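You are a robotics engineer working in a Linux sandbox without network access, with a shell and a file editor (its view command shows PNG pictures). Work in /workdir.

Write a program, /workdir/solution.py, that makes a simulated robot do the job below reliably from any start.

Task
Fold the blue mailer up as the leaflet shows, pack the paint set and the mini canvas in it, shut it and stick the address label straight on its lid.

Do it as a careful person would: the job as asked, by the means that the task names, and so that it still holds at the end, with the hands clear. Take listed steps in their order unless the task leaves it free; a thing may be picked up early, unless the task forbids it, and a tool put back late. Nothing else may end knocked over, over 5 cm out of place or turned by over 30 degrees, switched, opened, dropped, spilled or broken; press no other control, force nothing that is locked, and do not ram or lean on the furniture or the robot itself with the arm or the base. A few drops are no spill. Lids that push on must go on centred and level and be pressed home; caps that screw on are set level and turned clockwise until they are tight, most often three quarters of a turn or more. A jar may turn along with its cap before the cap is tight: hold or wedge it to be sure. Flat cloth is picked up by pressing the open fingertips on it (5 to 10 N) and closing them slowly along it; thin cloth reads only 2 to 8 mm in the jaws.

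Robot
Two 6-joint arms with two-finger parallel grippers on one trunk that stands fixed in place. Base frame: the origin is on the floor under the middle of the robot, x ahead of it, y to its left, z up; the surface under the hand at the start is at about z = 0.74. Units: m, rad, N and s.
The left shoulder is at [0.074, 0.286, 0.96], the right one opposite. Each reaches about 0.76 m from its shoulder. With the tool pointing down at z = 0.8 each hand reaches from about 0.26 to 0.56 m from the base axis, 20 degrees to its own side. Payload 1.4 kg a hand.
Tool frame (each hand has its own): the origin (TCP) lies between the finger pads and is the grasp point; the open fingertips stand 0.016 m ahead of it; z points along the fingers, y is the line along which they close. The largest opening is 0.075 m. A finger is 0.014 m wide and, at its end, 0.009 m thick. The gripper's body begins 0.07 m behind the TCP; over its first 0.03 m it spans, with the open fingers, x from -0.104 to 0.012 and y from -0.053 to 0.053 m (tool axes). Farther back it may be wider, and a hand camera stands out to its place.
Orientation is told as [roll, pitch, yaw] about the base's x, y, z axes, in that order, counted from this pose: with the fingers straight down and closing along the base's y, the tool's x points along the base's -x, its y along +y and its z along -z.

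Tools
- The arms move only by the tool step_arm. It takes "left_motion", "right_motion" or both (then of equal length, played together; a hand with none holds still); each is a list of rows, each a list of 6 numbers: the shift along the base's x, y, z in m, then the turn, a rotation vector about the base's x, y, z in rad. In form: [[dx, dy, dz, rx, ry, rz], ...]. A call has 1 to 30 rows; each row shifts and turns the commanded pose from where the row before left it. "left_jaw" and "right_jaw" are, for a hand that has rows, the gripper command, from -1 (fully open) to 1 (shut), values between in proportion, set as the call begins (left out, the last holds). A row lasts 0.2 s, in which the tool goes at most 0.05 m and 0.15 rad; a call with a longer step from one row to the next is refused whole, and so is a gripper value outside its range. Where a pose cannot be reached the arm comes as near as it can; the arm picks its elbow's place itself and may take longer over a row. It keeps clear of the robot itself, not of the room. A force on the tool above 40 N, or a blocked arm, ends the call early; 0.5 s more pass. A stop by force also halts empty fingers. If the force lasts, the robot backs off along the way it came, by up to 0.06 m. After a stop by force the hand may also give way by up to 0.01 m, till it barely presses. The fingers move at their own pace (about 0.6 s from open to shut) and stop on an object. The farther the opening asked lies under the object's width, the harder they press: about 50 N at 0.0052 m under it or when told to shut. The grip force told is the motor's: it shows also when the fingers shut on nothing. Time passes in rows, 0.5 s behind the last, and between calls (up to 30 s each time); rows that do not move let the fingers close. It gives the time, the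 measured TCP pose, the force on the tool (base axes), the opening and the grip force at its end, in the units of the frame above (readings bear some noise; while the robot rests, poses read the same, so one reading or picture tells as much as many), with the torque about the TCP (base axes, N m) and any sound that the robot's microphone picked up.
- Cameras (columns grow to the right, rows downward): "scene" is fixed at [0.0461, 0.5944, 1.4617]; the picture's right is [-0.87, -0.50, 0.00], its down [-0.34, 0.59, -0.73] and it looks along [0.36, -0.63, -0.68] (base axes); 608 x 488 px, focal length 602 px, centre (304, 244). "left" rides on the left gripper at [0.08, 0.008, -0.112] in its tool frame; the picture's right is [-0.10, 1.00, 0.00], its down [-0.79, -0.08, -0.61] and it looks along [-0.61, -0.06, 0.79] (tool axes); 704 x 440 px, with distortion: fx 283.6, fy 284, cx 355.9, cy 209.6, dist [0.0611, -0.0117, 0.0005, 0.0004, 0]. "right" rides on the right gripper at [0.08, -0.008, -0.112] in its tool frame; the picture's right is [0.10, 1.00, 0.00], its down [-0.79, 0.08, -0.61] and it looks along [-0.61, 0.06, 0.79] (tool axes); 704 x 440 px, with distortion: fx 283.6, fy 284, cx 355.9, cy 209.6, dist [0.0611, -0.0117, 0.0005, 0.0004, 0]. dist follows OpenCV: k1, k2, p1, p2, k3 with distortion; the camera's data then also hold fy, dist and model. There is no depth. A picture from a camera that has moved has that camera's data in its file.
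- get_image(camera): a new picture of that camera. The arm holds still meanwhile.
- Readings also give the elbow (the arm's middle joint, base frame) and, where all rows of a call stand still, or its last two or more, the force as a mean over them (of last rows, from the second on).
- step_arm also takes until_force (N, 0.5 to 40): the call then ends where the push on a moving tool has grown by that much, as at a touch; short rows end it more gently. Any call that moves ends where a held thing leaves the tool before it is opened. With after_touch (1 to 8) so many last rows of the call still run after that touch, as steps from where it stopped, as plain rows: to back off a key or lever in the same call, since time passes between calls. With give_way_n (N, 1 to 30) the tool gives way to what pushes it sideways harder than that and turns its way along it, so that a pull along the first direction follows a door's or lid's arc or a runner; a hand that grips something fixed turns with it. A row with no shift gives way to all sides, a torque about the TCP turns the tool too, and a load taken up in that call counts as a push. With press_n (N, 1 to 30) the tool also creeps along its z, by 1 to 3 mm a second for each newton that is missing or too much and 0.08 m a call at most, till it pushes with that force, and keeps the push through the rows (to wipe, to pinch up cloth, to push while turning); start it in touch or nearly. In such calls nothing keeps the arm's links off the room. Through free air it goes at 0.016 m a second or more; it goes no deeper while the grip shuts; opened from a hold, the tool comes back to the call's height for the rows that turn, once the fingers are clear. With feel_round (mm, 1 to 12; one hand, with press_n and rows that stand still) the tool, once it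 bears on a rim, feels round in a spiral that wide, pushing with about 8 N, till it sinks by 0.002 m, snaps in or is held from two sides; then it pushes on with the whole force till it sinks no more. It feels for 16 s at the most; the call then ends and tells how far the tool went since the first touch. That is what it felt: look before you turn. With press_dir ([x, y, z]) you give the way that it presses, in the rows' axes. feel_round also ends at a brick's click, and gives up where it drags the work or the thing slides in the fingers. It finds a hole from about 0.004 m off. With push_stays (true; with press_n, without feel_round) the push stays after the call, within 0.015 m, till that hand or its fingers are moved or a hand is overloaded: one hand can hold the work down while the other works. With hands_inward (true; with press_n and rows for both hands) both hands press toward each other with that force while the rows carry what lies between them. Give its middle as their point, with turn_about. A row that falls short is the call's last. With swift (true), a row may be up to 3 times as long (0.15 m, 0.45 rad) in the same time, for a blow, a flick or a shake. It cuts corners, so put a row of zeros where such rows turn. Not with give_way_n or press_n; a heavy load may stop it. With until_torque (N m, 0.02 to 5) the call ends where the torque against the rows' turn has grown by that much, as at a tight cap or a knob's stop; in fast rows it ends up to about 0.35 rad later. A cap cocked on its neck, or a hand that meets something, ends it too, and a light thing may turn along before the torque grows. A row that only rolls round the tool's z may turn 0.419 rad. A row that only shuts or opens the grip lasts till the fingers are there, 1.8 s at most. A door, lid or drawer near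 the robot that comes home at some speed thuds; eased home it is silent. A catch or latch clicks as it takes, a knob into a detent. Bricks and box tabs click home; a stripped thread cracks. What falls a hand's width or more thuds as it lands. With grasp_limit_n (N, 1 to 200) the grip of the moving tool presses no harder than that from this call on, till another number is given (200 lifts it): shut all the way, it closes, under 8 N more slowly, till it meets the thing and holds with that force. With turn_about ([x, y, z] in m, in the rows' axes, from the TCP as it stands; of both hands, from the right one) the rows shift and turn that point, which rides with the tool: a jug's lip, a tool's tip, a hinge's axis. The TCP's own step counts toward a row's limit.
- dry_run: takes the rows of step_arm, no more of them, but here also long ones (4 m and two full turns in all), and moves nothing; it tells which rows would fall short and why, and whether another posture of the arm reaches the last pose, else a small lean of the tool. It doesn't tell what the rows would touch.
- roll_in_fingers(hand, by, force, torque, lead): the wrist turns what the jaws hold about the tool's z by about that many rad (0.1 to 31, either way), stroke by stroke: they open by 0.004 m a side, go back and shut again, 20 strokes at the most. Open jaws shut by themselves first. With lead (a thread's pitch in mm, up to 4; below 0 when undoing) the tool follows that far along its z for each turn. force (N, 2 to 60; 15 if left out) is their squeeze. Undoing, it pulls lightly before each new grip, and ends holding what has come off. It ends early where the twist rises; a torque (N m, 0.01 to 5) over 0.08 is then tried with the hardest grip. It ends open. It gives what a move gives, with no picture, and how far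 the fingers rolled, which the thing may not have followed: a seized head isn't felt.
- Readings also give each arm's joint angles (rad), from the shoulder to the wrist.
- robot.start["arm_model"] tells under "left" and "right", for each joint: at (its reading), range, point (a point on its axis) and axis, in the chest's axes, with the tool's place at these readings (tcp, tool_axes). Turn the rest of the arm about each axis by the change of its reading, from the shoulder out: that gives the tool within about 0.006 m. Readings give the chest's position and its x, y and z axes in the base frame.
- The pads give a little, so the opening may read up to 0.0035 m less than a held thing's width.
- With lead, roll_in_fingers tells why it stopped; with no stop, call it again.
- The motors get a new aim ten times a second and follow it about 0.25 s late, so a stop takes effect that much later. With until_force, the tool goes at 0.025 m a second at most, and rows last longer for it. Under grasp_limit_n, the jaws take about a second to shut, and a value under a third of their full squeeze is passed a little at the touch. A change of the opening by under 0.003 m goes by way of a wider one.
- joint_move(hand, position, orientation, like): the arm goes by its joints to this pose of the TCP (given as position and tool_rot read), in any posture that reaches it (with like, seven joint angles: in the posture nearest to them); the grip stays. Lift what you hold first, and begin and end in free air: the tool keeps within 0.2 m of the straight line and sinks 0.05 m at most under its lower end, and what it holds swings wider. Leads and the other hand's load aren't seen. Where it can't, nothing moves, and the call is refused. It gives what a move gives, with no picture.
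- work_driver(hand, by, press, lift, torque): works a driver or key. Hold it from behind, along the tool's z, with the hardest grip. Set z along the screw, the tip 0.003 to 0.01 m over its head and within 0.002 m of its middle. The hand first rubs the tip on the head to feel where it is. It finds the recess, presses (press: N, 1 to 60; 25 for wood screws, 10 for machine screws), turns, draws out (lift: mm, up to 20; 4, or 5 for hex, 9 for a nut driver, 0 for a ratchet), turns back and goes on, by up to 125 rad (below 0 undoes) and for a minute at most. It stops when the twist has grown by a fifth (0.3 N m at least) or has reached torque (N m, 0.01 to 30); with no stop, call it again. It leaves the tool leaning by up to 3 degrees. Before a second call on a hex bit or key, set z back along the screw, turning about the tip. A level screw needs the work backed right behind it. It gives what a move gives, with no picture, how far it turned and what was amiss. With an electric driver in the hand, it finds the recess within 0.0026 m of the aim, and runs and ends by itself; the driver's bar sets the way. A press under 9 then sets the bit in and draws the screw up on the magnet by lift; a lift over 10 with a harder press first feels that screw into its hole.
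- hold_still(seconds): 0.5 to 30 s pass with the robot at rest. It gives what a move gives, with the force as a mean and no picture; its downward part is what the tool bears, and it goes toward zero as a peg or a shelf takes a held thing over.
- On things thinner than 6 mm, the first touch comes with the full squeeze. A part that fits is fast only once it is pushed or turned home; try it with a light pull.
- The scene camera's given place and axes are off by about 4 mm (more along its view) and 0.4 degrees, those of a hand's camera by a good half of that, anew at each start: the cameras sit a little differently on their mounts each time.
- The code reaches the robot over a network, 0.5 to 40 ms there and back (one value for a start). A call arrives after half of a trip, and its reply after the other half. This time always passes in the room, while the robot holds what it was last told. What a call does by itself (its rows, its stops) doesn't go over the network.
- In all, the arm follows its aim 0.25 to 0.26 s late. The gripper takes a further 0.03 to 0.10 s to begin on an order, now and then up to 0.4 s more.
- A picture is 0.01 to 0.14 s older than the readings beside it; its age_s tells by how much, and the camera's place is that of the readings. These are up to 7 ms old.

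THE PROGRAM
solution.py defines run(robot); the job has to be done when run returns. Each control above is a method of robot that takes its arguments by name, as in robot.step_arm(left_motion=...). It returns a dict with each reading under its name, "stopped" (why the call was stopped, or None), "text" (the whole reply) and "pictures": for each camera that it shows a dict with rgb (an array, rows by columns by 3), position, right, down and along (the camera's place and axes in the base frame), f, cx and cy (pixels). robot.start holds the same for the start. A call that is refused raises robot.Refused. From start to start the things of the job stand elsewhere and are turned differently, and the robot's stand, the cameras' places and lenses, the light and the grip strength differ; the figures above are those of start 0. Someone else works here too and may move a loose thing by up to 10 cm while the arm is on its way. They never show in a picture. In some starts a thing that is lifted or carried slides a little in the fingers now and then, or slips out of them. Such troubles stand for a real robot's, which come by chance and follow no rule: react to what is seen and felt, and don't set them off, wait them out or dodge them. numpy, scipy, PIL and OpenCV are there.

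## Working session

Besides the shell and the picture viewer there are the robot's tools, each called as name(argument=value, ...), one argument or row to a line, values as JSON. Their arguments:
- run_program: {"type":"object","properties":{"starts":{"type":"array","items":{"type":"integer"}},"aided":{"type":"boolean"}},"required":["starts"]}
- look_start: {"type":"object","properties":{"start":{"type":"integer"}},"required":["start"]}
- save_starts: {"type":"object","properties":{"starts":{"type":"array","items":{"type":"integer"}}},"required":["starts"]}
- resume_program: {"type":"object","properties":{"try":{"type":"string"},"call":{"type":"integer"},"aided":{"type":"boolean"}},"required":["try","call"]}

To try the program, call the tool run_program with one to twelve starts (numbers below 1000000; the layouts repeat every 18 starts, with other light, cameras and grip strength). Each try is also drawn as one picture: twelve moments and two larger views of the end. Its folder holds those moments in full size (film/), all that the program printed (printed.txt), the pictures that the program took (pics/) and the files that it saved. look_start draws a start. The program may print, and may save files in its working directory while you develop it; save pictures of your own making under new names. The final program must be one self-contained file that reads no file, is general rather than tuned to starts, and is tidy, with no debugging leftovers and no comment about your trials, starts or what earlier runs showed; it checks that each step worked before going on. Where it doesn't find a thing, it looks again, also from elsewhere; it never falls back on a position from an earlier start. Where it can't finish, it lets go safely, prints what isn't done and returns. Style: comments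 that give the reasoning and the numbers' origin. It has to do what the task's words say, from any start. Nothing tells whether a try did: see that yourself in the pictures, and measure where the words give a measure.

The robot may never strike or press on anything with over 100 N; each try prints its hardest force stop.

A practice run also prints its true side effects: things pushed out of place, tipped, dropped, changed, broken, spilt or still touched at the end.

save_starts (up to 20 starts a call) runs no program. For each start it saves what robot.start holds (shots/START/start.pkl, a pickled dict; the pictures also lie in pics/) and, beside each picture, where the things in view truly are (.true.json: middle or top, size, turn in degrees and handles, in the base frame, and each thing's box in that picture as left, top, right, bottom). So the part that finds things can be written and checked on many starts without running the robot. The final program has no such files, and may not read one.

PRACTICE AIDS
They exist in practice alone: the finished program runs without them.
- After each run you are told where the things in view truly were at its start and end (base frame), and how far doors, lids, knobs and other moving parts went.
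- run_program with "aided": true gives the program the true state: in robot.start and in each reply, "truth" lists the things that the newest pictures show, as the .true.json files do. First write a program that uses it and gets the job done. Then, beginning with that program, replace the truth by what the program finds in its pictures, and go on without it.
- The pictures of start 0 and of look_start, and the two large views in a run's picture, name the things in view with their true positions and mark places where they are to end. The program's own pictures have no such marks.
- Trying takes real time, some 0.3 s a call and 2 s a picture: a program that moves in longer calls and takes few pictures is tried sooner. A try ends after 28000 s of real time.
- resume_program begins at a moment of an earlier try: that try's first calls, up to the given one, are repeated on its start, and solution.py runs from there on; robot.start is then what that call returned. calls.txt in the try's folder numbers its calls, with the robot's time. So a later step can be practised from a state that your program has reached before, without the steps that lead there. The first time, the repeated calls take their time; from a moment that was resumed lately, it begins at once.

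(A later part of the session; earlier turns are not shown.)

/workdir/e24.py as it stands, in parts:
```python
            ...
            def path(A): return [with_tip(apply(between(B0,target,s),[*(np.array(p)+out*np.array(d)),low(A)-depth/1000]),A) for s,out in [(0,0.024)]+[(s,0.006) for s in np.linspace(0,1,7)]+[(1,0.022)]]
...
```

run_program(
  starts=[306,307,308,309,310,311,312,313,314,315],
)

```text
start 306: the program ran to its end; ended at 1238 s after 761 calls; force stops 0; side effects: none; picture: runs/093_start306/film.png
truly, at the start (base frame, m): blue mailer middle [0.345, -0.013, 0.742], turned -101.0 degrees; paint set middle [0.382, -0.266, 0.751], turned 119.0 degrees; blue mailer inside top [0.349, -0.014, 0.743], turned -101.0 degrees; mini canvas middle [0.498, -0.33, 0.748], turned 44.0 degrees; address label middle [0.452, 0.339, 0.815], turned -77.0 degrees; blue mailer left front ear middle [0.289, 0.106, 0.742], turned to -0.0 degrees (shut 90.0, open 0.0); blue mailer front wall middle [0.268, 0.002, 0.742], turned to -0.0 degrees (shut 90.0, open 0.0); blue mailer left outer wall middle [0.367, 0.103, 0.742], turned to -0.0 degrees (shut 90.0, open 0.0); blue mailer left wall top middle [0.374, 0.135, 0.742], turned to -0.0 degrees (shut 90.0, open 0.0); blue mailer left inner wall middle [0.38, 0.167, 0.742], turned to -0.0 degrees (shut 90.0, open 0.0); blue mailer right front ear middle [0.249, -0.102, 0.742], turned to -0.0 degrees (shut 90.0, open 0.0); blue mailer left back ear middle [0.441, 0.077, 0.741], turned to 0.0 degrees (shut 90.0, open 0.0); blue mailer back wall middle [0.422, -0.028, 0.741], turned to 0.0 degrees (shut 90.0, open 0.0); blue mailer right inner wall middle [0.31, -0.192, 0.742], turned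 to -0.0 degrees (shut 90.0, open 0.0); blue mailer right wall top middle [0.316, -0.161, 0.742], turned to -0.0 degrees (shut 90.0, open 0.0); blue mailer right outer wall middle [0.322, -0.129, 0.742], turned to 0.0 degrees (shut 90.0, open 0.0)
truly, at the end (base frame, m): blue mailer middle [0.402, -0.049, 0.741], turned -45.0 degrees; blue mailer inside top [0.404, -0.046, 0.743], turned -45.0 degrees; address label middle [0.417, -0.062, 0.8], turned -46.0 degrees; easel cheek middle [0.331, -0.5, 0.827], turned -90.0 degrees; easel cheek middle [0.331, -0.458, 0.827], turned -90.0 degrees; label feeder middle [0.499, 0.35, 0.777], turned -77.0 degrees; cross bar middle [0.33, -0.542, 0.764], turned 0.0 degrees; easel parts holder middle [0.33, -0.5, 0.749], turned -90.0 degrees; easel foot middle [0.325, -0.685, 0.752], turned -90.0 degrees; blue mailer left wall top middle [0.341, 0.011, 0.801], turned to 82.6 degrees (shut 90.0, open 0.0)
truly, parts that move: blue mailer left front ear turns from 90 (shut) to 0 (open) degrees: -0 at the start, -75.9 to 143 on the way, 89.4 at the end; blue mailer front wall turns from 90 (shut) to 0 (open) degrees: -0 at the start, -0 to 160.2 on the way, 89.1 at the end; blue mailer left outer wall turns from 90 (shut) to 0 (open) degrees: -0 at the start, -0.2 to 90.4 on the way, 89.6 at the end; blue mailer left wall top turns from 90 (shut) to 0 (open) degrees: -0 at the start, -0 to 97.9 on the way, 82.6 at the end; blue mailer left inner wall turns from 90 (shut) to 0 (open) degrees: -0 at the start, -0.2 to 109.5 on the way, 96.6 at the end; blue mailer right front ear turns from 90 (shut) to 0 (open) degrees: -0 at the start, -75.9 to 141.5 on the way, 89.4 at the end; blue mailer left back ear turns from 90 (shut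) to 0 (open) degrees: 0 at the start, -77.4 to 145.4 on the way, 89.4 at the end; blue mailer back wall turns from 90 (shut) to 0 (open) degrees: 0 at the start, -0.2 to 162.1 on the way, 91.3 at the end
The mailer is folded, packed, shut and labelled.

start 307: the program ran to its end; ended at 1232 s after 783 calls; force stops 3, the hardest at 41 N; side effects: none; picture: runs/093_start307/film.png
truly, at the start (base frame, m): blue mailer middle [0.409, -0.075, 0.742], turned -122.0 degrees; paint set middle [0.563, -0.297, 0.751], turned 105.0 degrees; blue mailer inside top [0.412, -0.078, 0.743], turned -122.0 degrees; mini canvas middle [0.362, -0.344, 0.748], turned -175.0 degrees; address label middle [0.458, 0.213, 0.815], turned -119.0 degrees; blue mailer right inner wall middle [0.311, -0.23, 0.742], turned to -0.0 degrees (shut 90.0, open 0.0); blue mailer right wall top middle [0.328, -0.203, 0.742], turned to -0.0 degrees (shut 90.0, open 0.0); blue mailer front wall middle [0.343, -0.033, 0.741], turned to 0.0 degrees (shut 90.0, open 0.0); blue mailer right back ear middle [0.417, -0.206, 0.741], turned to 0.0 degrees (shut 90.0, open 0.0); blue mailer right outer wall middle [0.346, -0.175, 0.741], turned to 0.0 degrees (shut 90.0, open 0.0); blue mailer left front ear middle [0.401, 0.056, 0.742], turned to -0.0 degrees (shut 90.0, open 0.0); blue mailer right lid wing middle [0.487, -0.242, 0.741], turned to 0.0 degrees (shut 90.0, open 0.0); blue mailer right front ear middle [0.287, -0.124, 0.741], turned to 0.0 degrees (shut 90.0, open 0.0); blue mailer left outer wall middle [0.472, 0.024, 0.742], turned to -0.0 degrees (shut 90.0, open 0.0); easel cheek middle [0.381, -0.558, 0.827], turned -90.0 degrees; blue mailer back wall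 middle [0.475, -0.118, 0.742], turned to 0.0 degrees (shut 90.0, open 0.0)
truly, at the end (base frame, m): blue mailer middle [0.368, -0.058, 0.741], turned -126.0 degrees; address label middle [0.36, -0.071, 0.8], turned -127.0 degrees; easel cheek middle [0.381, -0.558, 0.827], turned -90.0 degrees; easel cheek middle [0.381, -0.6, 0.827], turned -90.0 degrees; easel parts holder middle [0.38, -0.6, 0.749], turned -90.0 degrees; cross bar middle [0.38, -0.642, 0.764], turned 0.0 degrees; blue mailer right wall top middle [0.318, -0.127, 0.801], turned to 81.1 degrees (shut 90.0, open 0.0); blue mailer right outer wall middle [0.316, -0.13, 0.771], turned to 89.6 degrees (shut 90.0, open 0.0); blue mailer right inner wall middle [0.32, -0.124, 0.773], turned to 98.1 degrees (shut 90.0, open 0.0); blue mailer right lid wing middle [0.325, -0.12, 0.777], turned to 95.4 degrees (shut 90.0, open 0.0); label feeder middle [0.501, 0.19, 0.777], turned -119.0 degrees; blue mailer lid middle [0.368, -0.058, 0.798], turned to 91.5 degrees (shut 90.0, open 0.0); blue mailer back wall middle [0.407, -0.086, 0.771], turned to 91.3 degrees (shut 90.0, open 0.0); easel foot middle [0.375, -0.785, 0.752], turned -90.0 degrees
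truly, parts that move: blue mailer right inner wall turns from 90 (shut) to 0 (open) degrees: -0 at the start, -0.1 to 110.3 on the way, 98.1 at the end; blue mailer right wall top turns from 90 (shut) to 0 (open) degrees: -0 at the start, -0 to 96.2 on the way, 81.1 at the end; blue mailer front wall turns from 90 (shut) to 0 (open) degrees: 0 at the start, 0 to 155.4 on the way, 89.1 at the end; blue mailer right back ear turns from 90 (shut) to 0 (open) degrees: 0 at the start, -78.8 to 146.7 on the way, 89.4 at the end; blue mailer right outer wall turns from 90 (shut) to 0 (open) degrees: 0 at the start, -0.3 to 90 on the way, 89.6 at the end; blue mailer left front ear turns from 90 (shut) to 0 (open) degrees: -0 at the start, -60 to 145.1 on the way, 89.4 at the end; blue mailer right lid wing turns from 90 (shut) to 0 (open) degrees: 0 at the start, 0 to 161.2 on the way, 95.4 at the end; blue mailer right front ear turns from 90 (shut) to 0 (open) degrees: 0 at the start, -60 to 144.4 on the way, 89.4 at the end
The mailer is folded, packed, shut and labelled.

start 308: the program ran to its end; ended at 1212 s after 792 calls; force stops 0; side effects: none; picture: runs/093_start308/film.png
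truly, at the start (base frame, m): blue mailer middle [0.362, -0.122, 0.742], turned -110.0 degrees; paint set middle [0.399, -0.403, 0.749], turned 56.0 degrees; blue mailer inside top [0.365, -0.123, 0.743], turned -110.0 degrees; mini canvas middle [0.26, -0.441, 0.748], turned -75.0 degrees; address label middle [0.471, 0.217, 0.815], turned -59.0 degrees; blue mailer right inner wall middle [0.298, -0.293, 0.742], turned to -0.0 degrees (shut 90.0, open 0.0); blue mailer right wall top middle [0.309, -0.263, 0.742], turned to -0.0 degrees (shut 90.0, open 0.0); blue mailer right outer wall middle [0.321, -0.232, 0.742], turned to -0.0 degrees (shut 90.0, open 0.0); blue mailer right front ear middle [0.252, -0.195, 0.742], turned to -0.0 degrees (shut 90.0, open 0.0); blue mailer right back ear middle [0.397, -0.248, 0.742], turned to -0.0 degrees (shut 90.0, open 0.0); label feeder middle [0.512, 0.242, 0.777], turned -59.0 degrees; blue mailer front wall middle [0.288, -0.095, 0.742], turned to -0.0 degrees (shut 90.0, open 0.0); blue mailer right lid wing middle [0.473, -0.268, 0.742], turned to -0.0 degrees (shut 90.0, open 0.0); blue mailer back wall middle [0.435, -0.149, 0.742], turned to -0.0 degrees (shut 90.0, open 0.0); easel cheek middle [0.331, -0.558, 0.827], turned -90.0 degrees; blue mailer lid middle [0.507, -0.176, 0.742], turned to -0.0 degrees (shut 90.0, open 0.0)
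truly, at the end (base frame, m): blue mailer middle [0.387, 0.004, 0.741], turned 117.0 degrees; address label middle [0.377, 0.019, 0.8], turned -63.0 degrees; easel cheek middle [0.331, -0.558, 0.827], turned -90.0 degrees; easel cheek middle [0.331, -0.6, 0.827], turned -90.0 degrees; easel parts holder middle [0.33, -0.6, 0.749], turned -90.0 degrees; cross bar middle [0.33, -0.642, 0.764], turned 0.0 degrees; label feeder middle [0.512, 0.242, 0.777], turned -59.0 degrees; blue mailer right wall top middle [0.349, 0.081, 0.801], turned to 82.6 degrees (shut 90.0, open 0.0); blue mailer right outer wall middle [0.347, 0.083, 0.771], turned to 89.6 degrees (shut 90.0, open 0.0); blue mailer right inner wall middle [0.351, 0.077, 0.773], turned to 96.6 degrees (shut 90.0, open 0.0); blue mailer right lid wing middle [0.352, 0.071, 0.777], turned to 94.0 degrees (shut 90.0, open 0.0); blue mailer left wall top middle [0.425, -0.072, 0.8], turned to 93.6 degrees (shut 90.0, open 0.0); blue mailer left outer wall middle [0.427, -0.075, 0.771], turned to 89.5 degrees (shut 90.0, open 0.0); blue mailer left lid wing middle [0.421, -0.065, 0.777], turned to 89.1 degrees (shut 90.0, open 0.0); blue mailer left inner wall middle [0.424, -0.068, 0.771], turned to 85.7 degrees (shut 90.0, open 0.0); easel foot middle [0.325, -0.785, 0.752], turned -90.0 degrees
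truly, parts that move: blue mailer right inner wall turns from 90 (shut) to 0 (open) degrees: -0 at the start, -0.3 to 109.5 on the way, 96.6 at the end; blue mailer right wall top turns from 90 (shut) to 0 (open) degrees: -0 at the start, -0 to 94 on the way, 82.6 at the end; blue mailer right outer wall turns from 90 (shut) to 0 (open) degrees: -0 at the start, -0.3 to 90.3 on the way, 89.6 at the end; blue mailer right front ear turns from 90 (shut) to 0 (open) degrees: -0 at the start, -66.9 to 140.9 on the way, 89.4 at the end; blue mailer right back ear turns from 90 (shut) to 0 (open) degrees: -0 at the start, -78.8 to 146.3 on the way, 89.4 at the end; blue mailer front wall turns from 90 (shut) to 0 (open) degrees: -0 at the start, -0 to 157.4 on the way, 89.1 at the end; blue mailer right lid wing turns from 90 (shut) to 0 (open) degrees: -0 at the start, -0 to 159.3 on the way, 94 at the end; blue mailer back wall turns from 90 (shut) to 0 (open) degrees: -0 at the start, -0.2 to 163.1 on the way, 91.3 at the end
The mailer is folded, packed, shut and labelled.

start 309: the program ran to its end; ended at 1279 s after 814 calls; force stops 2, the hardest at 40 N; side effects: none; picture: runs/093_start309/film.png
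truly, at the start (base frame, m): blue mailer middle [0.438, -0.005, 0.742], turned 53.0 degrees; paint set middle [0.485, -0.377, 0.749], turned -128.0 degrees; blue mailer inside top [0.435, -0.002, 0.743], turned 53.0 degrees; mini canvas middle [0.346, -0.29, 0.748], turned 64.0 degrees; address label middle [0.406, 0.266, 0.815], turned -107.0 degrees; blue mailer left inner wall middle [0.327, -0.15, 0.742], turned to -0.0 degrees (shut 90.0, open 0.0); blue mailer left wall top middle [0.347, -0.125, 0.742], turned to -0.0 degrees (shut 90.0, open 0.0); blue mailer left outer wall middle [0.366, -0.099, 0.742], turned to -0.0 degrees (shut 90.0, open 0.0); blue mailer left front ear middle [0.435, -0.136, 0.742], turned to -0.0 degrees (shut 90.0, open 0.0); blue mailer left back ear middle [0.312, -0.043, 0.742], turned to -0.0 degrees (shut 90.0, open 0.0); label feeder middle [0.452, 0.252, 0.777], turned -107.0 degrees; blue mailer front wall middle [0.5, -0.052, 0.742], turned to -0.0 degrees (shut 90.0, open 0.0); blue mailer left lid wing middle [0.255, 0.011, 0.742], turned to -0.0 degrees (shut 90.0, open 0.0); blue mailer back wall middle [0.375, 0.043, 0.742], turned to -0.0 degrees (shut 90.0, open 0.0); easel cheek middle [0.381, -0.508, 0.827], turned -90.0 degrees; blue mailer right lid wing middle [0.373, 0.168, 0.742], turned to -0.0 degrees (shut 90.0, open 0.0)
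truly, at the end (base frame, m): address label middle [0.414, -0.101, 0.8], turned -147.0 degrees; easel cheek middle [0.381, -0.508, 0.827], turned -90.0 degrees; easel cheek middle [0.381, -0.55, 0.827], turned -90.0 degrees; easel parts holder middle [0.38, -0.55, 0.749], turned -90.0 degrees; cross bar middle [0.38, -0.592, 0.764], turned 0.0 degrees; label feeder middle [0.452, 0.252, 0.777], turned -107.0 degrees; blue mailer right wall top middle [0.357, -0.141, 0.801], turned to 81.8 degrees (shut 90.0, open 0.0); blue mailer right outer wall middle [0.354, -0.143, 0.771], turned to 89.6 degrees (shut 90.0, open 0.0); blue mailer right inner wall middle [0.36, -0.139, 0.773], turned to 97.4 degrees (shut 90.0, open 0.0); blue mailer right lid wing middle [0.366, -0.137, 0.777], turned to 94.7 degrees (shut 90.0, open 0.0); blue mailer back wall middle [0.455, -0.135, 0.771], turned to 91.3 degrees (shut 90.0, open 0.0); blue mailer lid middle [0.428, -0.095, 0.798], turned to 91.5 degrees (shut 90.0, open 0.0); easel foot middle [0.375, -0.735, 0.752], turned -90.0 degrees; blue mailer front wall middle [0.401, -0.053, 0.771], turned to 89.1 degrees (shut 90.0, open 0.0)
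truly, parts that move: blue mailer left inner wall turns from 90 (shut) to 0 (open) degrees: -0 at the start, -0.7 to 110.2 on the way, 97.6 at the end; blue mailer left wall top turns from 90 (shut) to 0 (open) degrees: -0 at the start, -0.1 to 107.2 on the way, 81.6 at the end; blue mailer left outer wall turns from 90 (shut) to 0 (open) degrees: -0 at the start, -0.3 to 90.4 on the way, 89.6 at the end; blue mailer left front ear turns from 90 (shut) to 0 (open) degrees: -0 at the start, -75.3 to 144.2 on the way, 89.4 at the end; blue mailer left back ear turns from 90 (shut) to 0 (open) degrees: -0 at the start, -78.8 to 145 on the way, 90 at the end; blue mailer front wall turns from 90 (shut) to 0 (open) degrees: -0 at the start, -0 to 160 on the way, 89.1 at the end; blue mailer left lid wing turns from 90 (shut) to 0 (open) degrees: -0 at the start, -0 to 159.5 on the way, 92.3 at the end; blue mailer back wall turns from 90 (shut) to 0 (open) degrees: -0 at the start, -0.3 to 162.6 on the way, 91.3 at the end
The mailer is folded, packed, shut and labelled.

start 310: the program ran to its end; ended at 1364 s after 863 calls; force stops 7, the hardest at 44 N; side effects: none; picture: runs/093_start310/film.png
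truly, at the start (base frame, m): blue mailer middle [0.295, -0.082, 0.741], turned -79.0 degrees; paint set middle [0.488, -0.398, 0.749], turned -180.0 degrees; blue mailer inside top [0.298, -0.081, 0.743], turned -79.0 degrees; mini canvas middle [0.471, -0.295, 0.748], turned 128.0 degrees; address label middle [0.465, 0.283, 0.815], turned -108.0 degrees; blue mailer left outer wall middle [0.273, 0.034, 0.741], turned to -0.0 degrees (shut 90.0, open 0.0); blue mailer left wall top middle [0.267, 0.066, 0.741], turned to -0.0 degrees (shut 90.0, open 0.0); blue mailer right inner wall middle [0.328, -0.262, 0.741], turned to -0.0 degrees (shut 90.0, open 0.0); blue mailer right wall top middle [0.322, -0.23, 0.741], turned to -0.0 degrees (shut 90.0, open 0.0); blue mailer left inner wall middle [0.261, 0.098, 0.741], turned to -0.0 degrees (shut 90.0, open 0.0); blue mailer left back ear middle [0.351, 0.037, 0.741], turned to 0.0 degrees (shut 90.0, open 0.0); blue mailer left front ear middle [0.199, 0.009, 0.741], turned to -0.0 degrees (shut 90.0, open 0.0); blue mailer right outer wall middle [0.316, -0.198, 0.741], turned to -0.0 degrees (shut 90.0, open 0.0); blue mailer right front ear middle [0.238, -0.2, 0.741], turned to -0.0 degrees (shut 90.0, open 0.0); blue mailer back wall middle [0.372, -0.068, 0.741], turned to -0.0 degrees (shut 90.0, open 0.0); blue mailer front wall middle [0.218, -0.096, 0.741], turned to 0.0 degrees (shut 90.0, open 0.0)
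truly, at the end (base frame, m): blue mailer middle [0.388, -0.007, 0.741], turned 55.0 degrees; address label middle [0.401, 0.008, 0.801], turned -125.0 degrees; easel cheek middle [0.331, -0.508, 0.827], turned -90.0 degrees; easel cheek middle [0.331, -0.55, 0.827], turned -90.0 degrees; easel parts holder middle [0.33, -0.55, 0.749], turned -90.0 degrees; cross bar middle [0.33, -0.592, 0.764], turned 0.0 degrees; label feeder middle [0.511, 0.269, 0.777], turned -108.0 degrees; blue mailer left wall top middle [0.339, -0.077, 0.801], turned to 83.5 degrees (shut 90.0, open 0.0); easel foot middle [0.325, -0.735, 0.752], turned -90.0 degrees; blue mailer left outer wall middle [0.338, -0.08, 0.771], turned to 89.6 degrees (shut 90.0, open 0.0); blue mailer left lid wing middle [0.343, -0.07, 0.778], turned to 89.1 degrees (shut 90.0, open 0.0); blue mailer right wall top middle [0.437, 0.063, 0.801], turned to 84.6 degrees (shut 90.0, open 0.0)
truly, parts that move: blue mailer left outer wall turns from 90 (shut) to 0 (open) degrees: -0 at the start, -0.2 to 89.9 on the way, 89.6 at the end; blue mailer left wall top turns from 90 (shut) to 0 (open) degrees: -0 at the start, -0 to 107.5 on the way, 83.5 at the end; blue mailer right inner wall turns from 90 (shut) to 0 (open) degrees: -0 at the start, -0.5 to 110.9 on the way, 94.7 at the end; blue mailer right wall top turns from 90 (shut) to 0 (open) degrees: -0 at the start, -0 to 107.7 on the way, 84.6 at the end; blue mailer left inner wall turns from 90 (shut) to 0 (open) degrees: -0 at the start, -0.5 to 108.9 on the way, 95.7 at the end; blue mailer left back ear turns from 90 (shut) to 0 (open) degrees: 0 at the start, -78.1 to 147 on the way, 89.4 at the end; blue mailer left front ear turns from 90 (shut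) to 0 (open) degrees: -0 at the start, -51.4 to 144.1 on the way, 89.4 at the end; blue mailer right outer wall turns from 90 (shut) to 0 (open) degrees: -0 at the start, -0.6 to 90.4 on the way, 89.5 at the end
The mailer is folded, packed, shut and labelled.

start 311: the program ran to its end; ended at 1525 s after 948 calls; force stops 0; side effects: none; picture: runs/093_start311/film.png
truly, at the start (base frame, m): blue mailer middle [0.421, 0.09, 0.741], turned -123.0 degrees; paint set middle [0.453, -0.285, 0.749], turned 134.0 degrees; blue mailer inside top [0.425, 0.088, 0.743], turned -123.0 degrees; mini canvas middle [0.441, -0.152, 0.748], turned 21.0 degrees; address label middle [0.399, 0.395, 0.815], turned -87.0 degrees; blue mailer left front ear middle [0.414, 0.221, 0.741], turned to -0.0 degrees (shut 90.0, open 0.0); blue mailer front wall middle [0.356, 0.133, 0.741], turned to 0.0 degrees (shut 90.0, open 0.0); blue mailer right inner wall middle [0.322, -0.063, 0.741], turned to -0.0 degrees (shut 90.0, open 0.0); blue mailer right wall top middle [0.34, -0.036, 0.741], turned to -0.0 degrees (shut 90.0, open 0.0); blue mailer left outer wall middle [0.485, 0.19, 0.741], turned to -0.0 degrees (shut 90.0, open 0.0); blue mailer left wall top middle [0.503, 0.217, 0.741], turned to -0.0 degrees (shut 90.0, open 0.0); blue mailer right outer wall middle [0.358, -0.009, 0.741], turned to -0.0 degrees (shut 90.0, open 0.0); blue mailer right front ear middle [0.299, 0.043, 0.741], turned to -0.0 degrees (shut 90.0, open 0.0); label feeder middle [0.447, 0.397, 0.777], turned -87.0 degrees; blue mailer left inner wall middle [0.521, 0.244, 0.741], turned to -0.0 degrees (shut 90.0, open 0.0); blue mailer right back ear middle [0.429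, -0.041, 0.741], turned to 0.0 degrees (shut 90.0, open 0.0)
truly, at the end (base frame, m): blue mailer middle [0.34, -0.035, 0.741], turned 52.0 degrees; paint set middle [0.329, -0.041, 0.752], turned -129.0 degrees; blue mailer inside top [0.337, -0.032, 0.743], turned 52.0 degrees; mini canvas middle [0.326, -0.038, 0.769], turned 50.0 degrees; address label middle [0.399, 0.395, 0.815], turned -87.0 degrees; easel cheek middle [0.431, -0.408, 0.827], turned -90.0 degrees; easel cheek middle [0.431, -0.45, 0.827], turned -90.0 degrees; cross bar middle [0.43, -0.492, 0.764], turned 0.0 degrees; easel parts holder middle [0.43, -0.45, 0.749], turned -90.0 degrees; easel foot middle [0.425, -0.635, 0.752], turned -90.0 degrees; blue mailer left front ear middle [0.319, -0.126, 0.776], turned to 89.9 degrees (shut 90.0, open 0.0); blue mailer left lid wing middle [0.295, -0.098, 0.812], turned to 89.0 degrees (shut 90.0, open 0.0); blue mailer left wall top middle [0.288, -0.102, 0.801], turned to 77.8 degrees (shut 90.0, open 0.0); blue mailer left outer wall middle [0.286, -0.105, 0.771], turned to 89.6 degrees (shut 90.0, open 0.0); blue mailer left inner wall middle [0.29, -0.099, 0.773], turned to 101.3 degrees (shut 90.0, open 0.0); blue mailer left back ear middle [0.266, -0.085, 0.769], turned to 89.4 degrees (shut 90.0, open 0.0)
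truly, parts that move: blue mailer left front ear turns from 90 (shut) to 0 (open) degrees: -0 at the start, -50.5 to 146.6 on the way, 89.9 at the end; blue mailer front wall turns from 90 (shut) to 0 (open) degrees: 0 at the start, 0 to 154.5 on the way, 67.6 at the end; blue mailer right inner wall turns from 90 (shut) to 0 (open) degrees: -0 at the start, -0.2 to 110.8 on the way, 103.5 at the end; blue mailer right wall top turns from 90 (shut) to 0 (open) degrees: -0 at the start, -0 to 98.8 on the way, 75.5 at the end; blue mailer left outer wall turns from 90 (shut) to 0 (open) degrees: -0 at the start, -0.2 to 90 on the way, 89.6 at the end; blue mailer left wall top turns from 90 (shut) to 0 (open) degrees: -0 at the start, -0 to 101.5 on the way, 77.8 at the end; blue mailer right outer wall turns from 90 (shut) to 0 (open) degrees: -0 at the start, -0.4 to 90 on the way, 89.7 at the end; blue mailer right front ear turns from 90 (shut) to 0 (open) degrees: -0 at the start, -50.5 to 139.8 on the way, 90 at the end
Stopped because it didn't work to shut the lid. Not done: shut the lid, stick the label on, press the label down.

start 312: the program ran to its end; ended at 1210 s after 787 calls; force stops 8, the hardest at 44 N; side effects: none; picture: runs/093_start312/film.png
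truly, at the start (base frame, m): blue mailer middle [0.296, -0.065, 0.741], turned -103.0 degrees; paint set middle [0.489, -0.286, 0.749], turned 37.0 degrees; blue mailer inside top [0.3, -0.066, 0.743], turned -103.0 degrees; mini canvas middle [0.348, -0.342, 0.748], turned -163.0 degrees; address label middle [0.437, 0.217, 0.815], turned -102.0 degrees; blue mailer left front ear middle [0.244, 0.056, 0.741], turned to -0.0 degrees (shut 90.0, open 0.0); blue mailer left outer wall middle [0.322, 0.05, 0.741], turned to -0.0 degrees (shut 90.0, open 0.0); blue mailer left wall top middle [0.329, 0.082, 0.741], turned to -0.0 degrees (shut 90.0, open 0.0); blue mailer front wall middle [0.22, -0.047, 0.741], turned to 0.0 degrees (shut 90.0, open 0.0); blue mailer left inner wall middle [0.336, 0.114, 0.741], turned to -0.0 degrees (shut 90.0, open 0.0); blue mailer left back ear middle [0.394, 0.022, 0.741], turned to 0.0 degrees (shut 90.0, open 0.0); blue mailer back wall middle [0.373, -0.082, 0.741], turned to -0.0 degrees (shut 90.0, open 0.0); blue mailer right inner wall middle [0.256, -0.243, 0.741], turned to -0.0 degrees (shut 90.0, open 0.0); blue mailer right wall top middle [0.263, -0.212, 0.741], turned to -0.0 degrees (shut 90.0, open 0.0); blue mailer right back ear middle [0.348, -0.185, 0.741], turned to 0.0 degrees (shut 90.0, open 0.0); blue mailer right outer wall middle [0.27, -0.18, 0.741], turned to -0.0 degrees (shut 90.0, open 0.0)
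truly, at the end (base frame, m): address label middle [0.401, -0.091, 0.8], turned -120.0 degrees; easel cheek middle [0.331, -0.508, 0.827], turned -90.0 degrees; easel cheek middle [0.331, -0.55, 0.827], turned -90.0 degrees; easel parts holder middle [0.33, -0.55, 0.749], turned -90.0 degrees; cross bar middle [0.33, -0.592, 0.764], turned 0.0 degrees; blue mailer left wall top middle [0.348, -0.183, 0.801], turned to 89.1 degrees (shut 90.0, open 0.0); blue mailer left outer wall middle [0.346, -0.185, 0.771], turned to 89.5 degrees (shut 90.0, open 0.0); blue mailer left lid wing middle [0.35, -0.175, 0.777], turned to 89.0 degrees (shut 90.0, open 0.0); label feeder middle [0.484, 0.207, 0.777], turned -102.0 degrees; blue mailer lid middle [0.39, -0.108, 0.798], turned to 92.2 degrees (shut 90.0, open 0.0); easel foot middle [0.325, -0.735, 0.752], turned -90.0 degrees; blue mailer front wall middle [0.434, -0.134, 0.771], turned to 89.1 degrees (shut 90.0, open 0.0); blue mailer back wall middle [0.349, -0.084, 0.771], turned to 90.6 degrees (shut 90.0, open 0.0)
truly, parts that move: blue mailer left front ear turns from 90 (shut) to 0 (open) degrees: -0 at the start, -45.1 to 141.2 on the way, 89.4 at the end; blue mailer left outer wall turns from 90 (shut) to 0 (open) degrees: -0 at the start, -1.8 to 90.4 on the way, 89.5 at the end; blue mailer left wall top turns from 90 (shut) to 0 (open) degrees: -0 at the start, -0.1 to 112.7 on the way, 89.1 at the end; blue mailer front wall turns from 90 (shut) to 0 (open) degrees: 0 at the start, 0 to 151 on the way, 89.1 at the end; blue mailer left inner wall turns from 90 (shut) to 0 (open) degrees: -0 at the start, -0 to 111.4 on the way, 90.2 at the end; blue mailer left back ear turns from 90 (shut) to 0 (open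) degrees: 0 at the start, -78.8 to 145.4 on the way, 89.4 at the end; blue mailer back wall turns from 90 (shut) to 0 (open) degrees: -0 at the start, -0.2 to 162.9 on the way, 90.6 at the end; blue mailer right inner wall turns from 90 (shut) to 0 (open) degrees: -0 at the start, -0.2 to 109.9 on the way, 98.4 at the end
The mailer is folded, packed, shut and labelled.

start 313: the program ran to its end; ended at 1410 s after 888 calls; force stops 2, the hardest at 44 N; side effects: none; picture: runs/093_start313/film.png
truly, at the start (base frame, m): blue mailer middle [0.362, -0.031, 0.741], turned -110.0 degrees; paint set middle [0.493, -0.265, 0.75], turned 102.0 degrees; blue mailer inside top [0.366, -0.032, 0.743], turned -110.0 degrees; mini canvas middle [0.409, -0.436, 0.748], turned 106.0 degrees; address label middle [0.53, 0.19, 0.815], turned -84.0 degrees; blue mailer right inner wall middle [0.298, -0.202, 0.741], turned to -0.0 degrees (shut 90.0, open 0.0); blue mailer right wall top middle [0.309, -0.172, 0.741], turned to -0.0 degrees (shut 90.0, open 0.0); blue mailer right back ear middle [0.397, -0.157, 0.741], turned to 0.0 degrees (shut 90.0, open 0.0); blue mailer right outer wall middle [0.321, -0.141, 0.741], turned to -0.0 degrees (shut 90.0, open 0.0); blue mailer right lid wing middle [0.473, -0.177, 0.741], turned to -0.0 degrees (shut 90.0, open 0.0); blue mailer right front ear middle [0.253, -0.104, 0.741], turned to -0.0 degrees (shut 90.0, open 0.0); easel cheek middle [0.381, -0.558, 0.827], turned -90.0 degrees; blue mailer back wall middle [0.436, -0.058, 0.741], turned to -0.0 degrees (shut 90.0, open 0.0); blue mailer lid middle [0.508, -0.085, 0.741], turned to -0.0 degrees (shut 90.0, open 0.0); blue mailer left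 inner wall middle [0.425, 0.141, 0.741], turned to 0.0 degrees (shut 90.0, open 0.0); blue mailer front wall middle [0.289, -0.004, 0.741], turned to 0.0 degrees (shut 90.0, open 0.0)
truly, at the end (base frame, m): blue mailer middle [0.401, 0.019, 0.741], turned 64.0 degrees; address label middle [0.41, 0.037, 0.8], turned -116.0 degrees; easel cheek middle [0.381, -0.558, 0.827], turned -90.0 degrees; easel cheek middle [0.381, -0.6, 0.827], turned -90.0 degrees; easel parts holder middle [0.38, -0.6, 0.749], turned -90.0 degrees; cross bar middle [0.38, -0.642, 0.764], turned 0.0 degrees; blue mailer right wall top middle [0.439, 0.095, 0.801], turned to 83.4 degrees (shut 90.0, open 0.0); blue mailer left wall top middle [0.363, -0.057, 0.801], turned to 85.2 degrees (shut 90.0, open 0.0); blue mailer right outer wall middle [0.441, 0.098, 0.771], turned to 89.6 degrees (shut 90.0, open 0.0); blue mailer right lid wing middle [0.433, 0.087, 0.777], turned to 95.1 degrees (shut 90.0, open 0.0); blue mailer right inner wall middle [0.438, 0.092, 0.773], turned to 95.8 degrees (shut 90.0, open 0.0); blue mailer left outer wall middle [0.362, -0.06, 0.771], turned to 89.5 degrees (shut 90.0, open 0.0); blue mailer left inner wall middle [0.365, -0.054, 0.772], turned to 94.1 degrees (shut 90.0, open 0.0); blue mailer left lid wing middle [0.365, -0.049, 0.777], turned to 89.0 degrees (shut 90.0, open 0.0); blue mailer back wall middle [0.358, 0.041, 0.771], turned to 90.5 degrees (shut 90.0, open 0.0); label feeder middle [0.577, 0.194, 0.777], turned -84.0 degrees
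truly, parts that move: blue mailer right inner wall turns from 90 (shut) to 0 (open) degrees: -0 at the start, -0.5 to 109.6 on the way, 95.8 at the end; blue mailer right wall top turns from 90 (shut) to 0 (open) degrees: -0 at the start, -0 to 102.8 on the way, 83.4 at the end; blue mailer right back ear turns from 90 (shut) to 0 (open) degrees: 0 at the start, -78.8 to 145.8 on the way, 89.4 at the end; blue mailer right outer wall turns from 90 (shut) to 0 (open) degrees: -0 at the start, -0.8 to 90.4 on the way, 89.6 at the end; blue mailer right lid wing turns from 90 (shut) to 0 (open) degrees: -0 at the start, -0 to 161.3 on the way, 95.1 at the end; blue mailer right front ear turns from 90 (shut) to 0 (open) degrees: -0 at the start, -52.7 to 143.1 on the way, 89.4 at the end; blue mailer back wall turns from 90 (shut) to 0 (open) degrees: -0 at the start, -0.2 to 162.9 on the way, 90.5 at the end; blue mailer lid turns from 90 (shut) to 0 (open) degrees: -0 at the start, -102.6 to 92.5 on the way, 92.3 at the end
The mailer is folded, packed, shut and labelled.

start 314: the program ran to its end; ended at 1246 s after 801 calls; force stops 6, the hardest at 40 N; side effects: none; picture: runs/093_start314/film.png
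truly, at the start (base frame, m): blue mailer middle [0.346, 0.087, 0.741], turned -81.0 degrees; paint set middle [0.423, -0.217, 0.749], turned -72.0 degrees; blue mailer inside top [0.35, 0.087, 0.743], turned -81.0 degrees; mini canvas middle [0.323, -0.234, 0.748], turned -78.0 degrees; address label middle [0.511, 0.295, 0.815], turned -74.0 degrees; blue mailer right inner wall middle [0.374, -0.094, 0.741], turned to -0.0 degrees (shut 90.0, open 0.0); blue mailer right wall top middle [0.369, -0.062, 0.741], turned to -0.0 degrees (shut 90.0, open 0.0); blue mailer right front ear middle [0.286, -0.03, 0.741], turned to -0.0 degrees (shut 90.0, open 0.0); blue mailer right outer wall middle [0.364, -0.03, 0.741], turned to -0.0 degrees (shut 90.0, open 0.0); blue mailer front wall middle [0.268, 0.074, 0.741], turned to 0.0 degrees (shut 90.0, open 0.0); blue mailer right back ear middle [0.438, -0.006, 0.741], turned to 0.0 degrees (shut 90.0, open 0.0); blue mailer left front ear middle [0.253, 0.179, 0.741], turned to -0.0 degrees (shut 90.0, open 0.0); blue mailer left outer wall middle [0.327, 0.203, 0.741], turned to -0.0 degrees (shut 90.0, open 0.0); blue mailer left wall top middle [0.322, 0.236, 0.741], turned to -0.0 degrees (shut 90.0, open 0.0); blue mailer back wall middle [0.423, 0.099, 0.741], turned to -0.0 degrees (shut 90.0, open 0.0); blue mailer left inner wall middle [0.317, 0.267, 0.741], turned to -0.0 degrees (shut 90.0, open 0.0)
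truly, at the end (base frame, m): blue mailer middle [0.38, 0.031, 0.741], turned 64.0 degrees; address label middle [0.391, 0.047, 0.8], turned -116.0 degrees; easel cheek middle [0.381, -0.408, 0.827], turned -90.0 degrees; easel cheek middle [0.381, -0.45, 0.827], turned -90.0 degrees; cross bar middle [0.38, -0.492, 0.764], turned 0.0 degrees; easel parts holder middle [0.38, -0.45, 0.749], turned -90.0 degrees; easel foot middle [0.375, -0.635, 0.752], turned -90.0 degrees; label feeder middle [0.557, 0.309, 0.777], turned -74.0 degrees; blue mailer right wall top middle [0.417, 0.107, 0.801], turned to 81.8 degrees (shut 90.0, open 0.0); blue mailer right outer wall middle [0.419, 0.11, 0.771], turned to 89.6 degrees (shut 90.0, open 0.0); blue mailer right lid wing middle [0.411, 0.099, 0.777], turned to 94.3 degrees (shut 90.0, open 0.0); blue mailer right inner wall middle [0.415, 0.104, 0.773], turned to 97.4 degrees (shut 90.0, open 0.0); blue mailer left wall top middle [0.342, -0.046, 0.801], turned to 86.1 degrees (shut 90.0, open 0.0); blue mailer back wall middle [0.336, 0.052, 0.771], turned to 90.8 degrees (shut 90.0, open 0.0); blue mailer left outer wall middle [0.34, -0.049, 0.771], turned to 89.5 degrees (shut 90.0, open 0.0); blue mailer left inner wall middle [0.344, -0.042, 0.772], turned to 93.1 degrees (shut 90.0, open 0.0)
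truly, parts that move: blue mailer right inner wall turns from 90 (shut) to 0 (open) degrees: -0 at the start, -0.1 to 108.8 on the way, 97.4 at the end; blue mailer right wall top turns from 90 (shut) to 0 (open) degrees: -0 at the start, -0 to 107.9 on the way, 81.8 at the end; blue mailer right front ear turns from 90 (shut) to 0 (open) degrees: -0 at the start, -56.7 to 138.3 on the way, 89.4 at the end; blue mailer right outer wall turns from 90 (shut) to 0 (open) degrees: -0 at the start, -0.3 to 90.4 on the way, 89.6 at the end; blue mailer front wall turns from 90 (shut) to 0 (open) degrees: 0 at the start, 0 to 153.9 on the way, 89.1 at the end; blue mailer right back ear turns from 90 (shut) to 0 (open) degrees: 0 at the start, -78.8 to 146.4 on the way, 89.4 at the end; blue mailer left front ear turns from 90 (shut) to 0 (open) degrees: -0 at the start, -56.7 to 144.3 on the way, 89.4 at the end; blue mailer left outer wall turns from 90 (shut) to 0 (open) degrees: -0 at the start, -0.3 to 90.4 on the way, 89.5 at the end
The mailer is folded, packed, shut and labelled.

start 315: the program ran to its end; ended at 1233 s after 801 calls; force stops 3, the hardest at 40 N; side effects: none; picture: runs/093_start315/film.png
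truly, at the start (base frame, m): blue mailer middle [0.514, -0.089, 0.742], turned 33.0 degrees; paint set middle [0.506, -0.414, 0.749], turned -70.0 degrees; blue mailer inside top [0.512, -0.086, 0.743], turned 33.0 degrees; mini canvas middle [0.354, -0.437, 0.748], turned 107.0 degrees; address label middle [0.453, 0.245, 0.815], turned -90.0 degrees; blue mailer left inner wall middle [0.361, -0.189, 0.742], turned to -0.0 degrees (shut 90.0, open 0.0); blue mailer left wall top middle [0.388, -0.172, 0.742], turned to -0.0 degrees (shut 90.0, open 0.0); blue mailer left lid wing middle [0.347, -0.013, 0.742], turned to -0.0 degrees (shut 90.0, open 0.0); blue mailer left outer wall middle [0.415, -0.154, 0.742], turned to -0.0 degrees (shut 90.0, open 0.0); blue mailer tuck flap middle [0.389, 0.102, 0.742], turned to 0.0 degrees (shut 90.0, open 0.0); blue mailer left front ear middle [0.467, -0.212, 0.742], turned to -0.0 degrees (shut 90.0, open 0.0); blue mailer lid middle [0.429, 0.041, 0.742], turned to -0.0 degrees (shut 90.0, open 0.0); blue mailer left back ear middle [0.383, -0.083, 0.742], turned to -0.0 degrees (shut 90.0, open 0.0); blue mailer back wall middle [0.471, -0.023, 0.742], turned to -0.0 degrees (shut 90.0, open 0.0); blue mailer front wall middle [0.557, -0.155, 0.742], turned to -0.0 degrees (shut 90.0, open 0.0); blue mailer right lid wing middle [0.512, 0.095, 0.742], turned to -0.0 degrees (shut 90.0, open 0.0)
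truly, at the end (base frame, m): address label middle [0.393, -0.09, 0.8], turned -149.0 degrees; easel cheek middle [0.431, -0.558, 0.827], turned -90.0 degrees; easel cheek middle [0.431, -0.6, 0.827], turned -90.0 degrees; easel parts holder middle [0.43, -0.6, 0.749], turned -90.0 degrees; cross bar middle [0.43, -0.642, 0.764], turned 0.0 degrees; blue mailer right wall top middle [0.335, -0.125, 0.801], turned to 78.8 degrees (shut 90.0, open 0.0); label feeder middle [0.501, 0.245, 0.777], turned -90.0 degrees; blue mailer right outer wall middle [0.332, -0.126, 0.771], turned to 89.6 degrees (shut 90.0, open 0.0); blue mailer right lid wing middle [0.344, -0.121, 0.777], turned to 95.7 degrees (shut 90.0, open 0.0); blue mailer back wall middle [0.433, -0.123, 0.771], turned to 90.8 degrees (shut 90.0, open 0.0); blue mailer lid middle [0.408, -0.082, 0.798], turned to 92.0 degrees (shut 90.0, open 0.0)
truly, parts that move: blue mailer left inner wall turns from 90 (shut) to 0 (open) degrees: -0 at the start, -0.6 to 109.2 on the way, 95.7 at the end; blue mailer left wall top turns from 90 (shut) to 0 (open) degrees: -0 at the start, -0 to 106.1 on the way, 83.5 at the end; blue mailer left lid wing turns from 90 (shut) to 0 (open) degrees: -0 at the start, -0 to 160.8 on the way, 90.6 at the end; blue mailer left outer wall turns from 90 (shut) to 0 (open) degrees: -0 at the start, -0.6 to 90.4 on the way, 89.6 at the end; blue mailer tuck flap turns from 90 (shut) to 0 (open) degrees: 0 at the start, 0 to 128.3 on the way, 87.5 at the end; blue mailer left front ear turns from 90 (shut) to 0 (open) degrees: -0 at the start, -46.2 to 146.5 on the way, 89.4 at the end; blue mailer lid turns from 90 (shut) to 0 (open) degrees: -0 at the start, -103.7 to 93.3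 on the way, 92 at the end; blue mailer left back ear turns from 90 (shut) to 0 (open) degrees: -0 at the start, -78.8 to 146.2 on the way, 89.8 at the end
The mailer is folded, packed, shut and labelled.
```

```bash
cd /workdir && cmp solution.py old/final_093.py && export OMP_NUM_THREADS=1 OPENBLAS_NUM_THREADS=1 && cat ends.py && python3 ends.py 093; ls runs/093_start311/pics | tail -40 | tr '\n' ' '; tail -5 runs/093_start311/calls.txt
```

```text
"""ends.py NNN: for each try the hand's last picture before the lid is shut and the last one of the lid, seen from above."""
import sys,glob,json,cv2,numpy as np,os
tiles=[]
def crop(f):
    im=cv2.imread(f); b,g,r=im.astype(int).transpose(2,0,1)
    m=((b>r*1.5+8)&(b>g*1.15)).astype(np.uint8); m=cv2.morphologyEx(m,cv2.MORPH_CLOSE,np.ones((15,15)))
    n,l,s,c=cv2.connectedComponentsWithStats(m)
    if n<2: return cv2.resize(im,(250,200))
    k=1+s[1:,4].argmax(); x,y,w,h=s[k,:4]; R=max(w/1.25,h)*0.6+8
    return cv2.resize(cv2.getRectSubPix(im,(int(2.5*R),int(2*R)),(x+w/2,y+h/2)),(250,200),interpolation=cv2.INTER_AREA)
for d in sorted(glob.glob(f'runs/{sys.argv[1]}_*')):
    calls=[l.split() for l in open(d+'/calls.txt') if l[0].isdigit()]
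    pics=sorted(glob.glob(d+'/pics/*.png'),key=lambda f:int(os.path.basename(f).split('_')[0]))[3:]
    shots=[c for c in calls if c[3]=='get_image']
    if len(shots)!=len(pics): print(d,len(shots),len(pics))
    t=[float(c[1]) for c in calls]; waits=[i for i,c in enumerate(calls) if c[3]=='hold_still']
    n=sum(c[3]=='get_image' for c in calls[:waits[-1]])
    hand=lambda fs:[f for f in fs if 'scene' not in f]
    row=[crop(hand(pics[:n])[-1]),crop(hand(pics)[-1])]
    cv2.putText(row[0],d.split('start')[1],(3,16),0,0.6,(0,255,255),2); tiles.append(np.hstack(row))
while len(tiles)%3: tiles.append(tiles[0]*0)
cv2.imwrite('pics/z.png',np.vstack([np.hstack(tiles[i:i+3]) for i in range(0,len(tiles),3)]))
864_right.json 864_right.png 865_scene.json 865_scene.png 867_right.json 867_right.png 868_scene.json 868_scene.png 901_right.json 901_right.png 902_scene.json 902_scene.png 905_right.json 905_right.png 906_scene.json 906_scene.png 908_right.json 908_right.png 909_scene.json 909_scene.png 942_right.json 942_right.png 943_scene.json 943_scene.png 946_right.json 946_right.png 947_scene.json 947_scene.png 949_right.json 949_right.png 950_scene.json 950_scene.png 976_right.json 976_right.png 977_scene.json 977_scene.png 980_right.json 980_right.png 981_scene.json 981_scene.png 944 1518.0 s get_image
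945 1518.1 s get_image
946 1520.8 s step_arm
947 1522.5 s step_arm
948 1524.5 s step_arm
```

View /workdir/runs/093_start311/film.png

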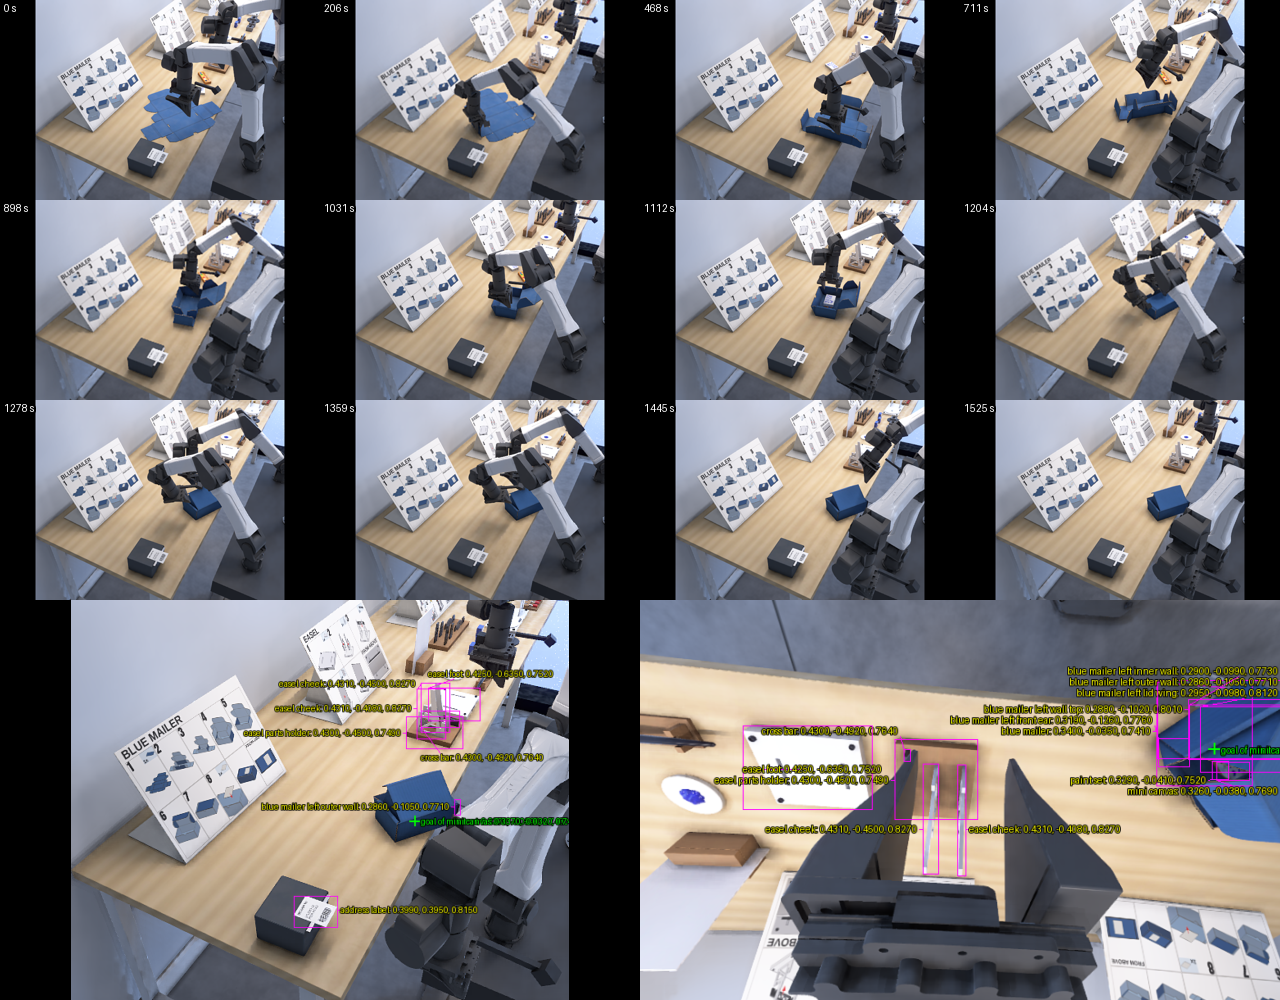

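View /workdir/pics/z.png

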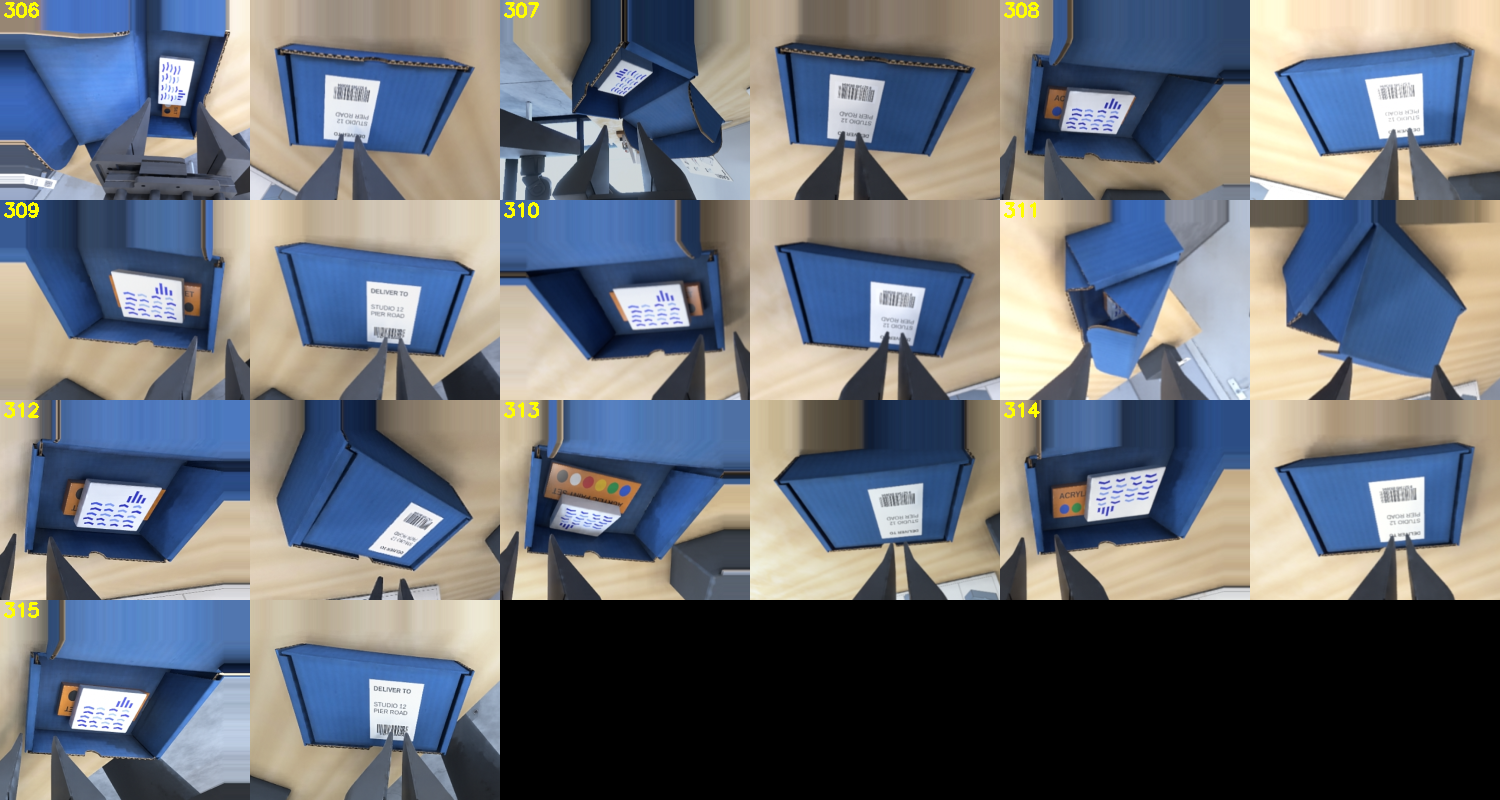

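```bash
cd /workdir && ls runs/093_start311/pics/*.png | sed 's/.*\///' | sort -n | tail -44 | tr '\n' ' '; python3 - <<'EOF'
import cv2,glob,os,numpy as np
fs=sorted(glob.glob('/workdir/runs/093_start311/pics/*.png'),key=lambda f:int(os.path.basename(f).split('_')[0]))
fs=[f for f in fs if 'scene' not in f][-20:]
T=[]
for f in fs:
    im=cv2.resize(cv2.imread(f)[:330,110:610],(400,264)); cv2.putText(im,os.path.basename(f),(3,16),0,0.6,(0,255,255),2); T.append(im)
cv2.imwrite('/workdir/pics/y.png',np.vstack([np.hstack(T[i:i+4]) for i in range(0,20,4)]))
EOF
grep -n "hold_still" runs/093_start311/calls.txt | tail -8
```

```text
764_right.png 765_scene.png 766_right.png 767_scene.png 769_right.png 770_scene.png 779_right.png 780_scene.png 781_right.png 782_scene.png 784_right.png 785_scene.png 787_right.png 788_scene.png 795_right.png 796_scene.png 823_right.png 824_scene.png 827_right.png 828_scene.png 830_right.png 831_scene.png 860_right.png 861_scene.png 864_right.png 865_scene.png 867_right.png 868_scene.png 901_right.png 902_scene.png 905_right.png 906_scene.png 908_right.png 909_scene.png 942_right.png 943_scene.png 946_right.png 947_scene.png 949_right.png 950_scene.png 976_right.png 977_scene.png 980_right.png 981_scene.png 616:616 930.8 s hold_still
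637:637 959.9 s hold_still
707:707 1056.1 s hold_still
784:784 1202.1 s hold_still
821:821 1274.3 s hold_still
861:861 1354.9 s hold_still
902:902 1434.0 s hold_still
936:936 1507.4 s hold_still
```

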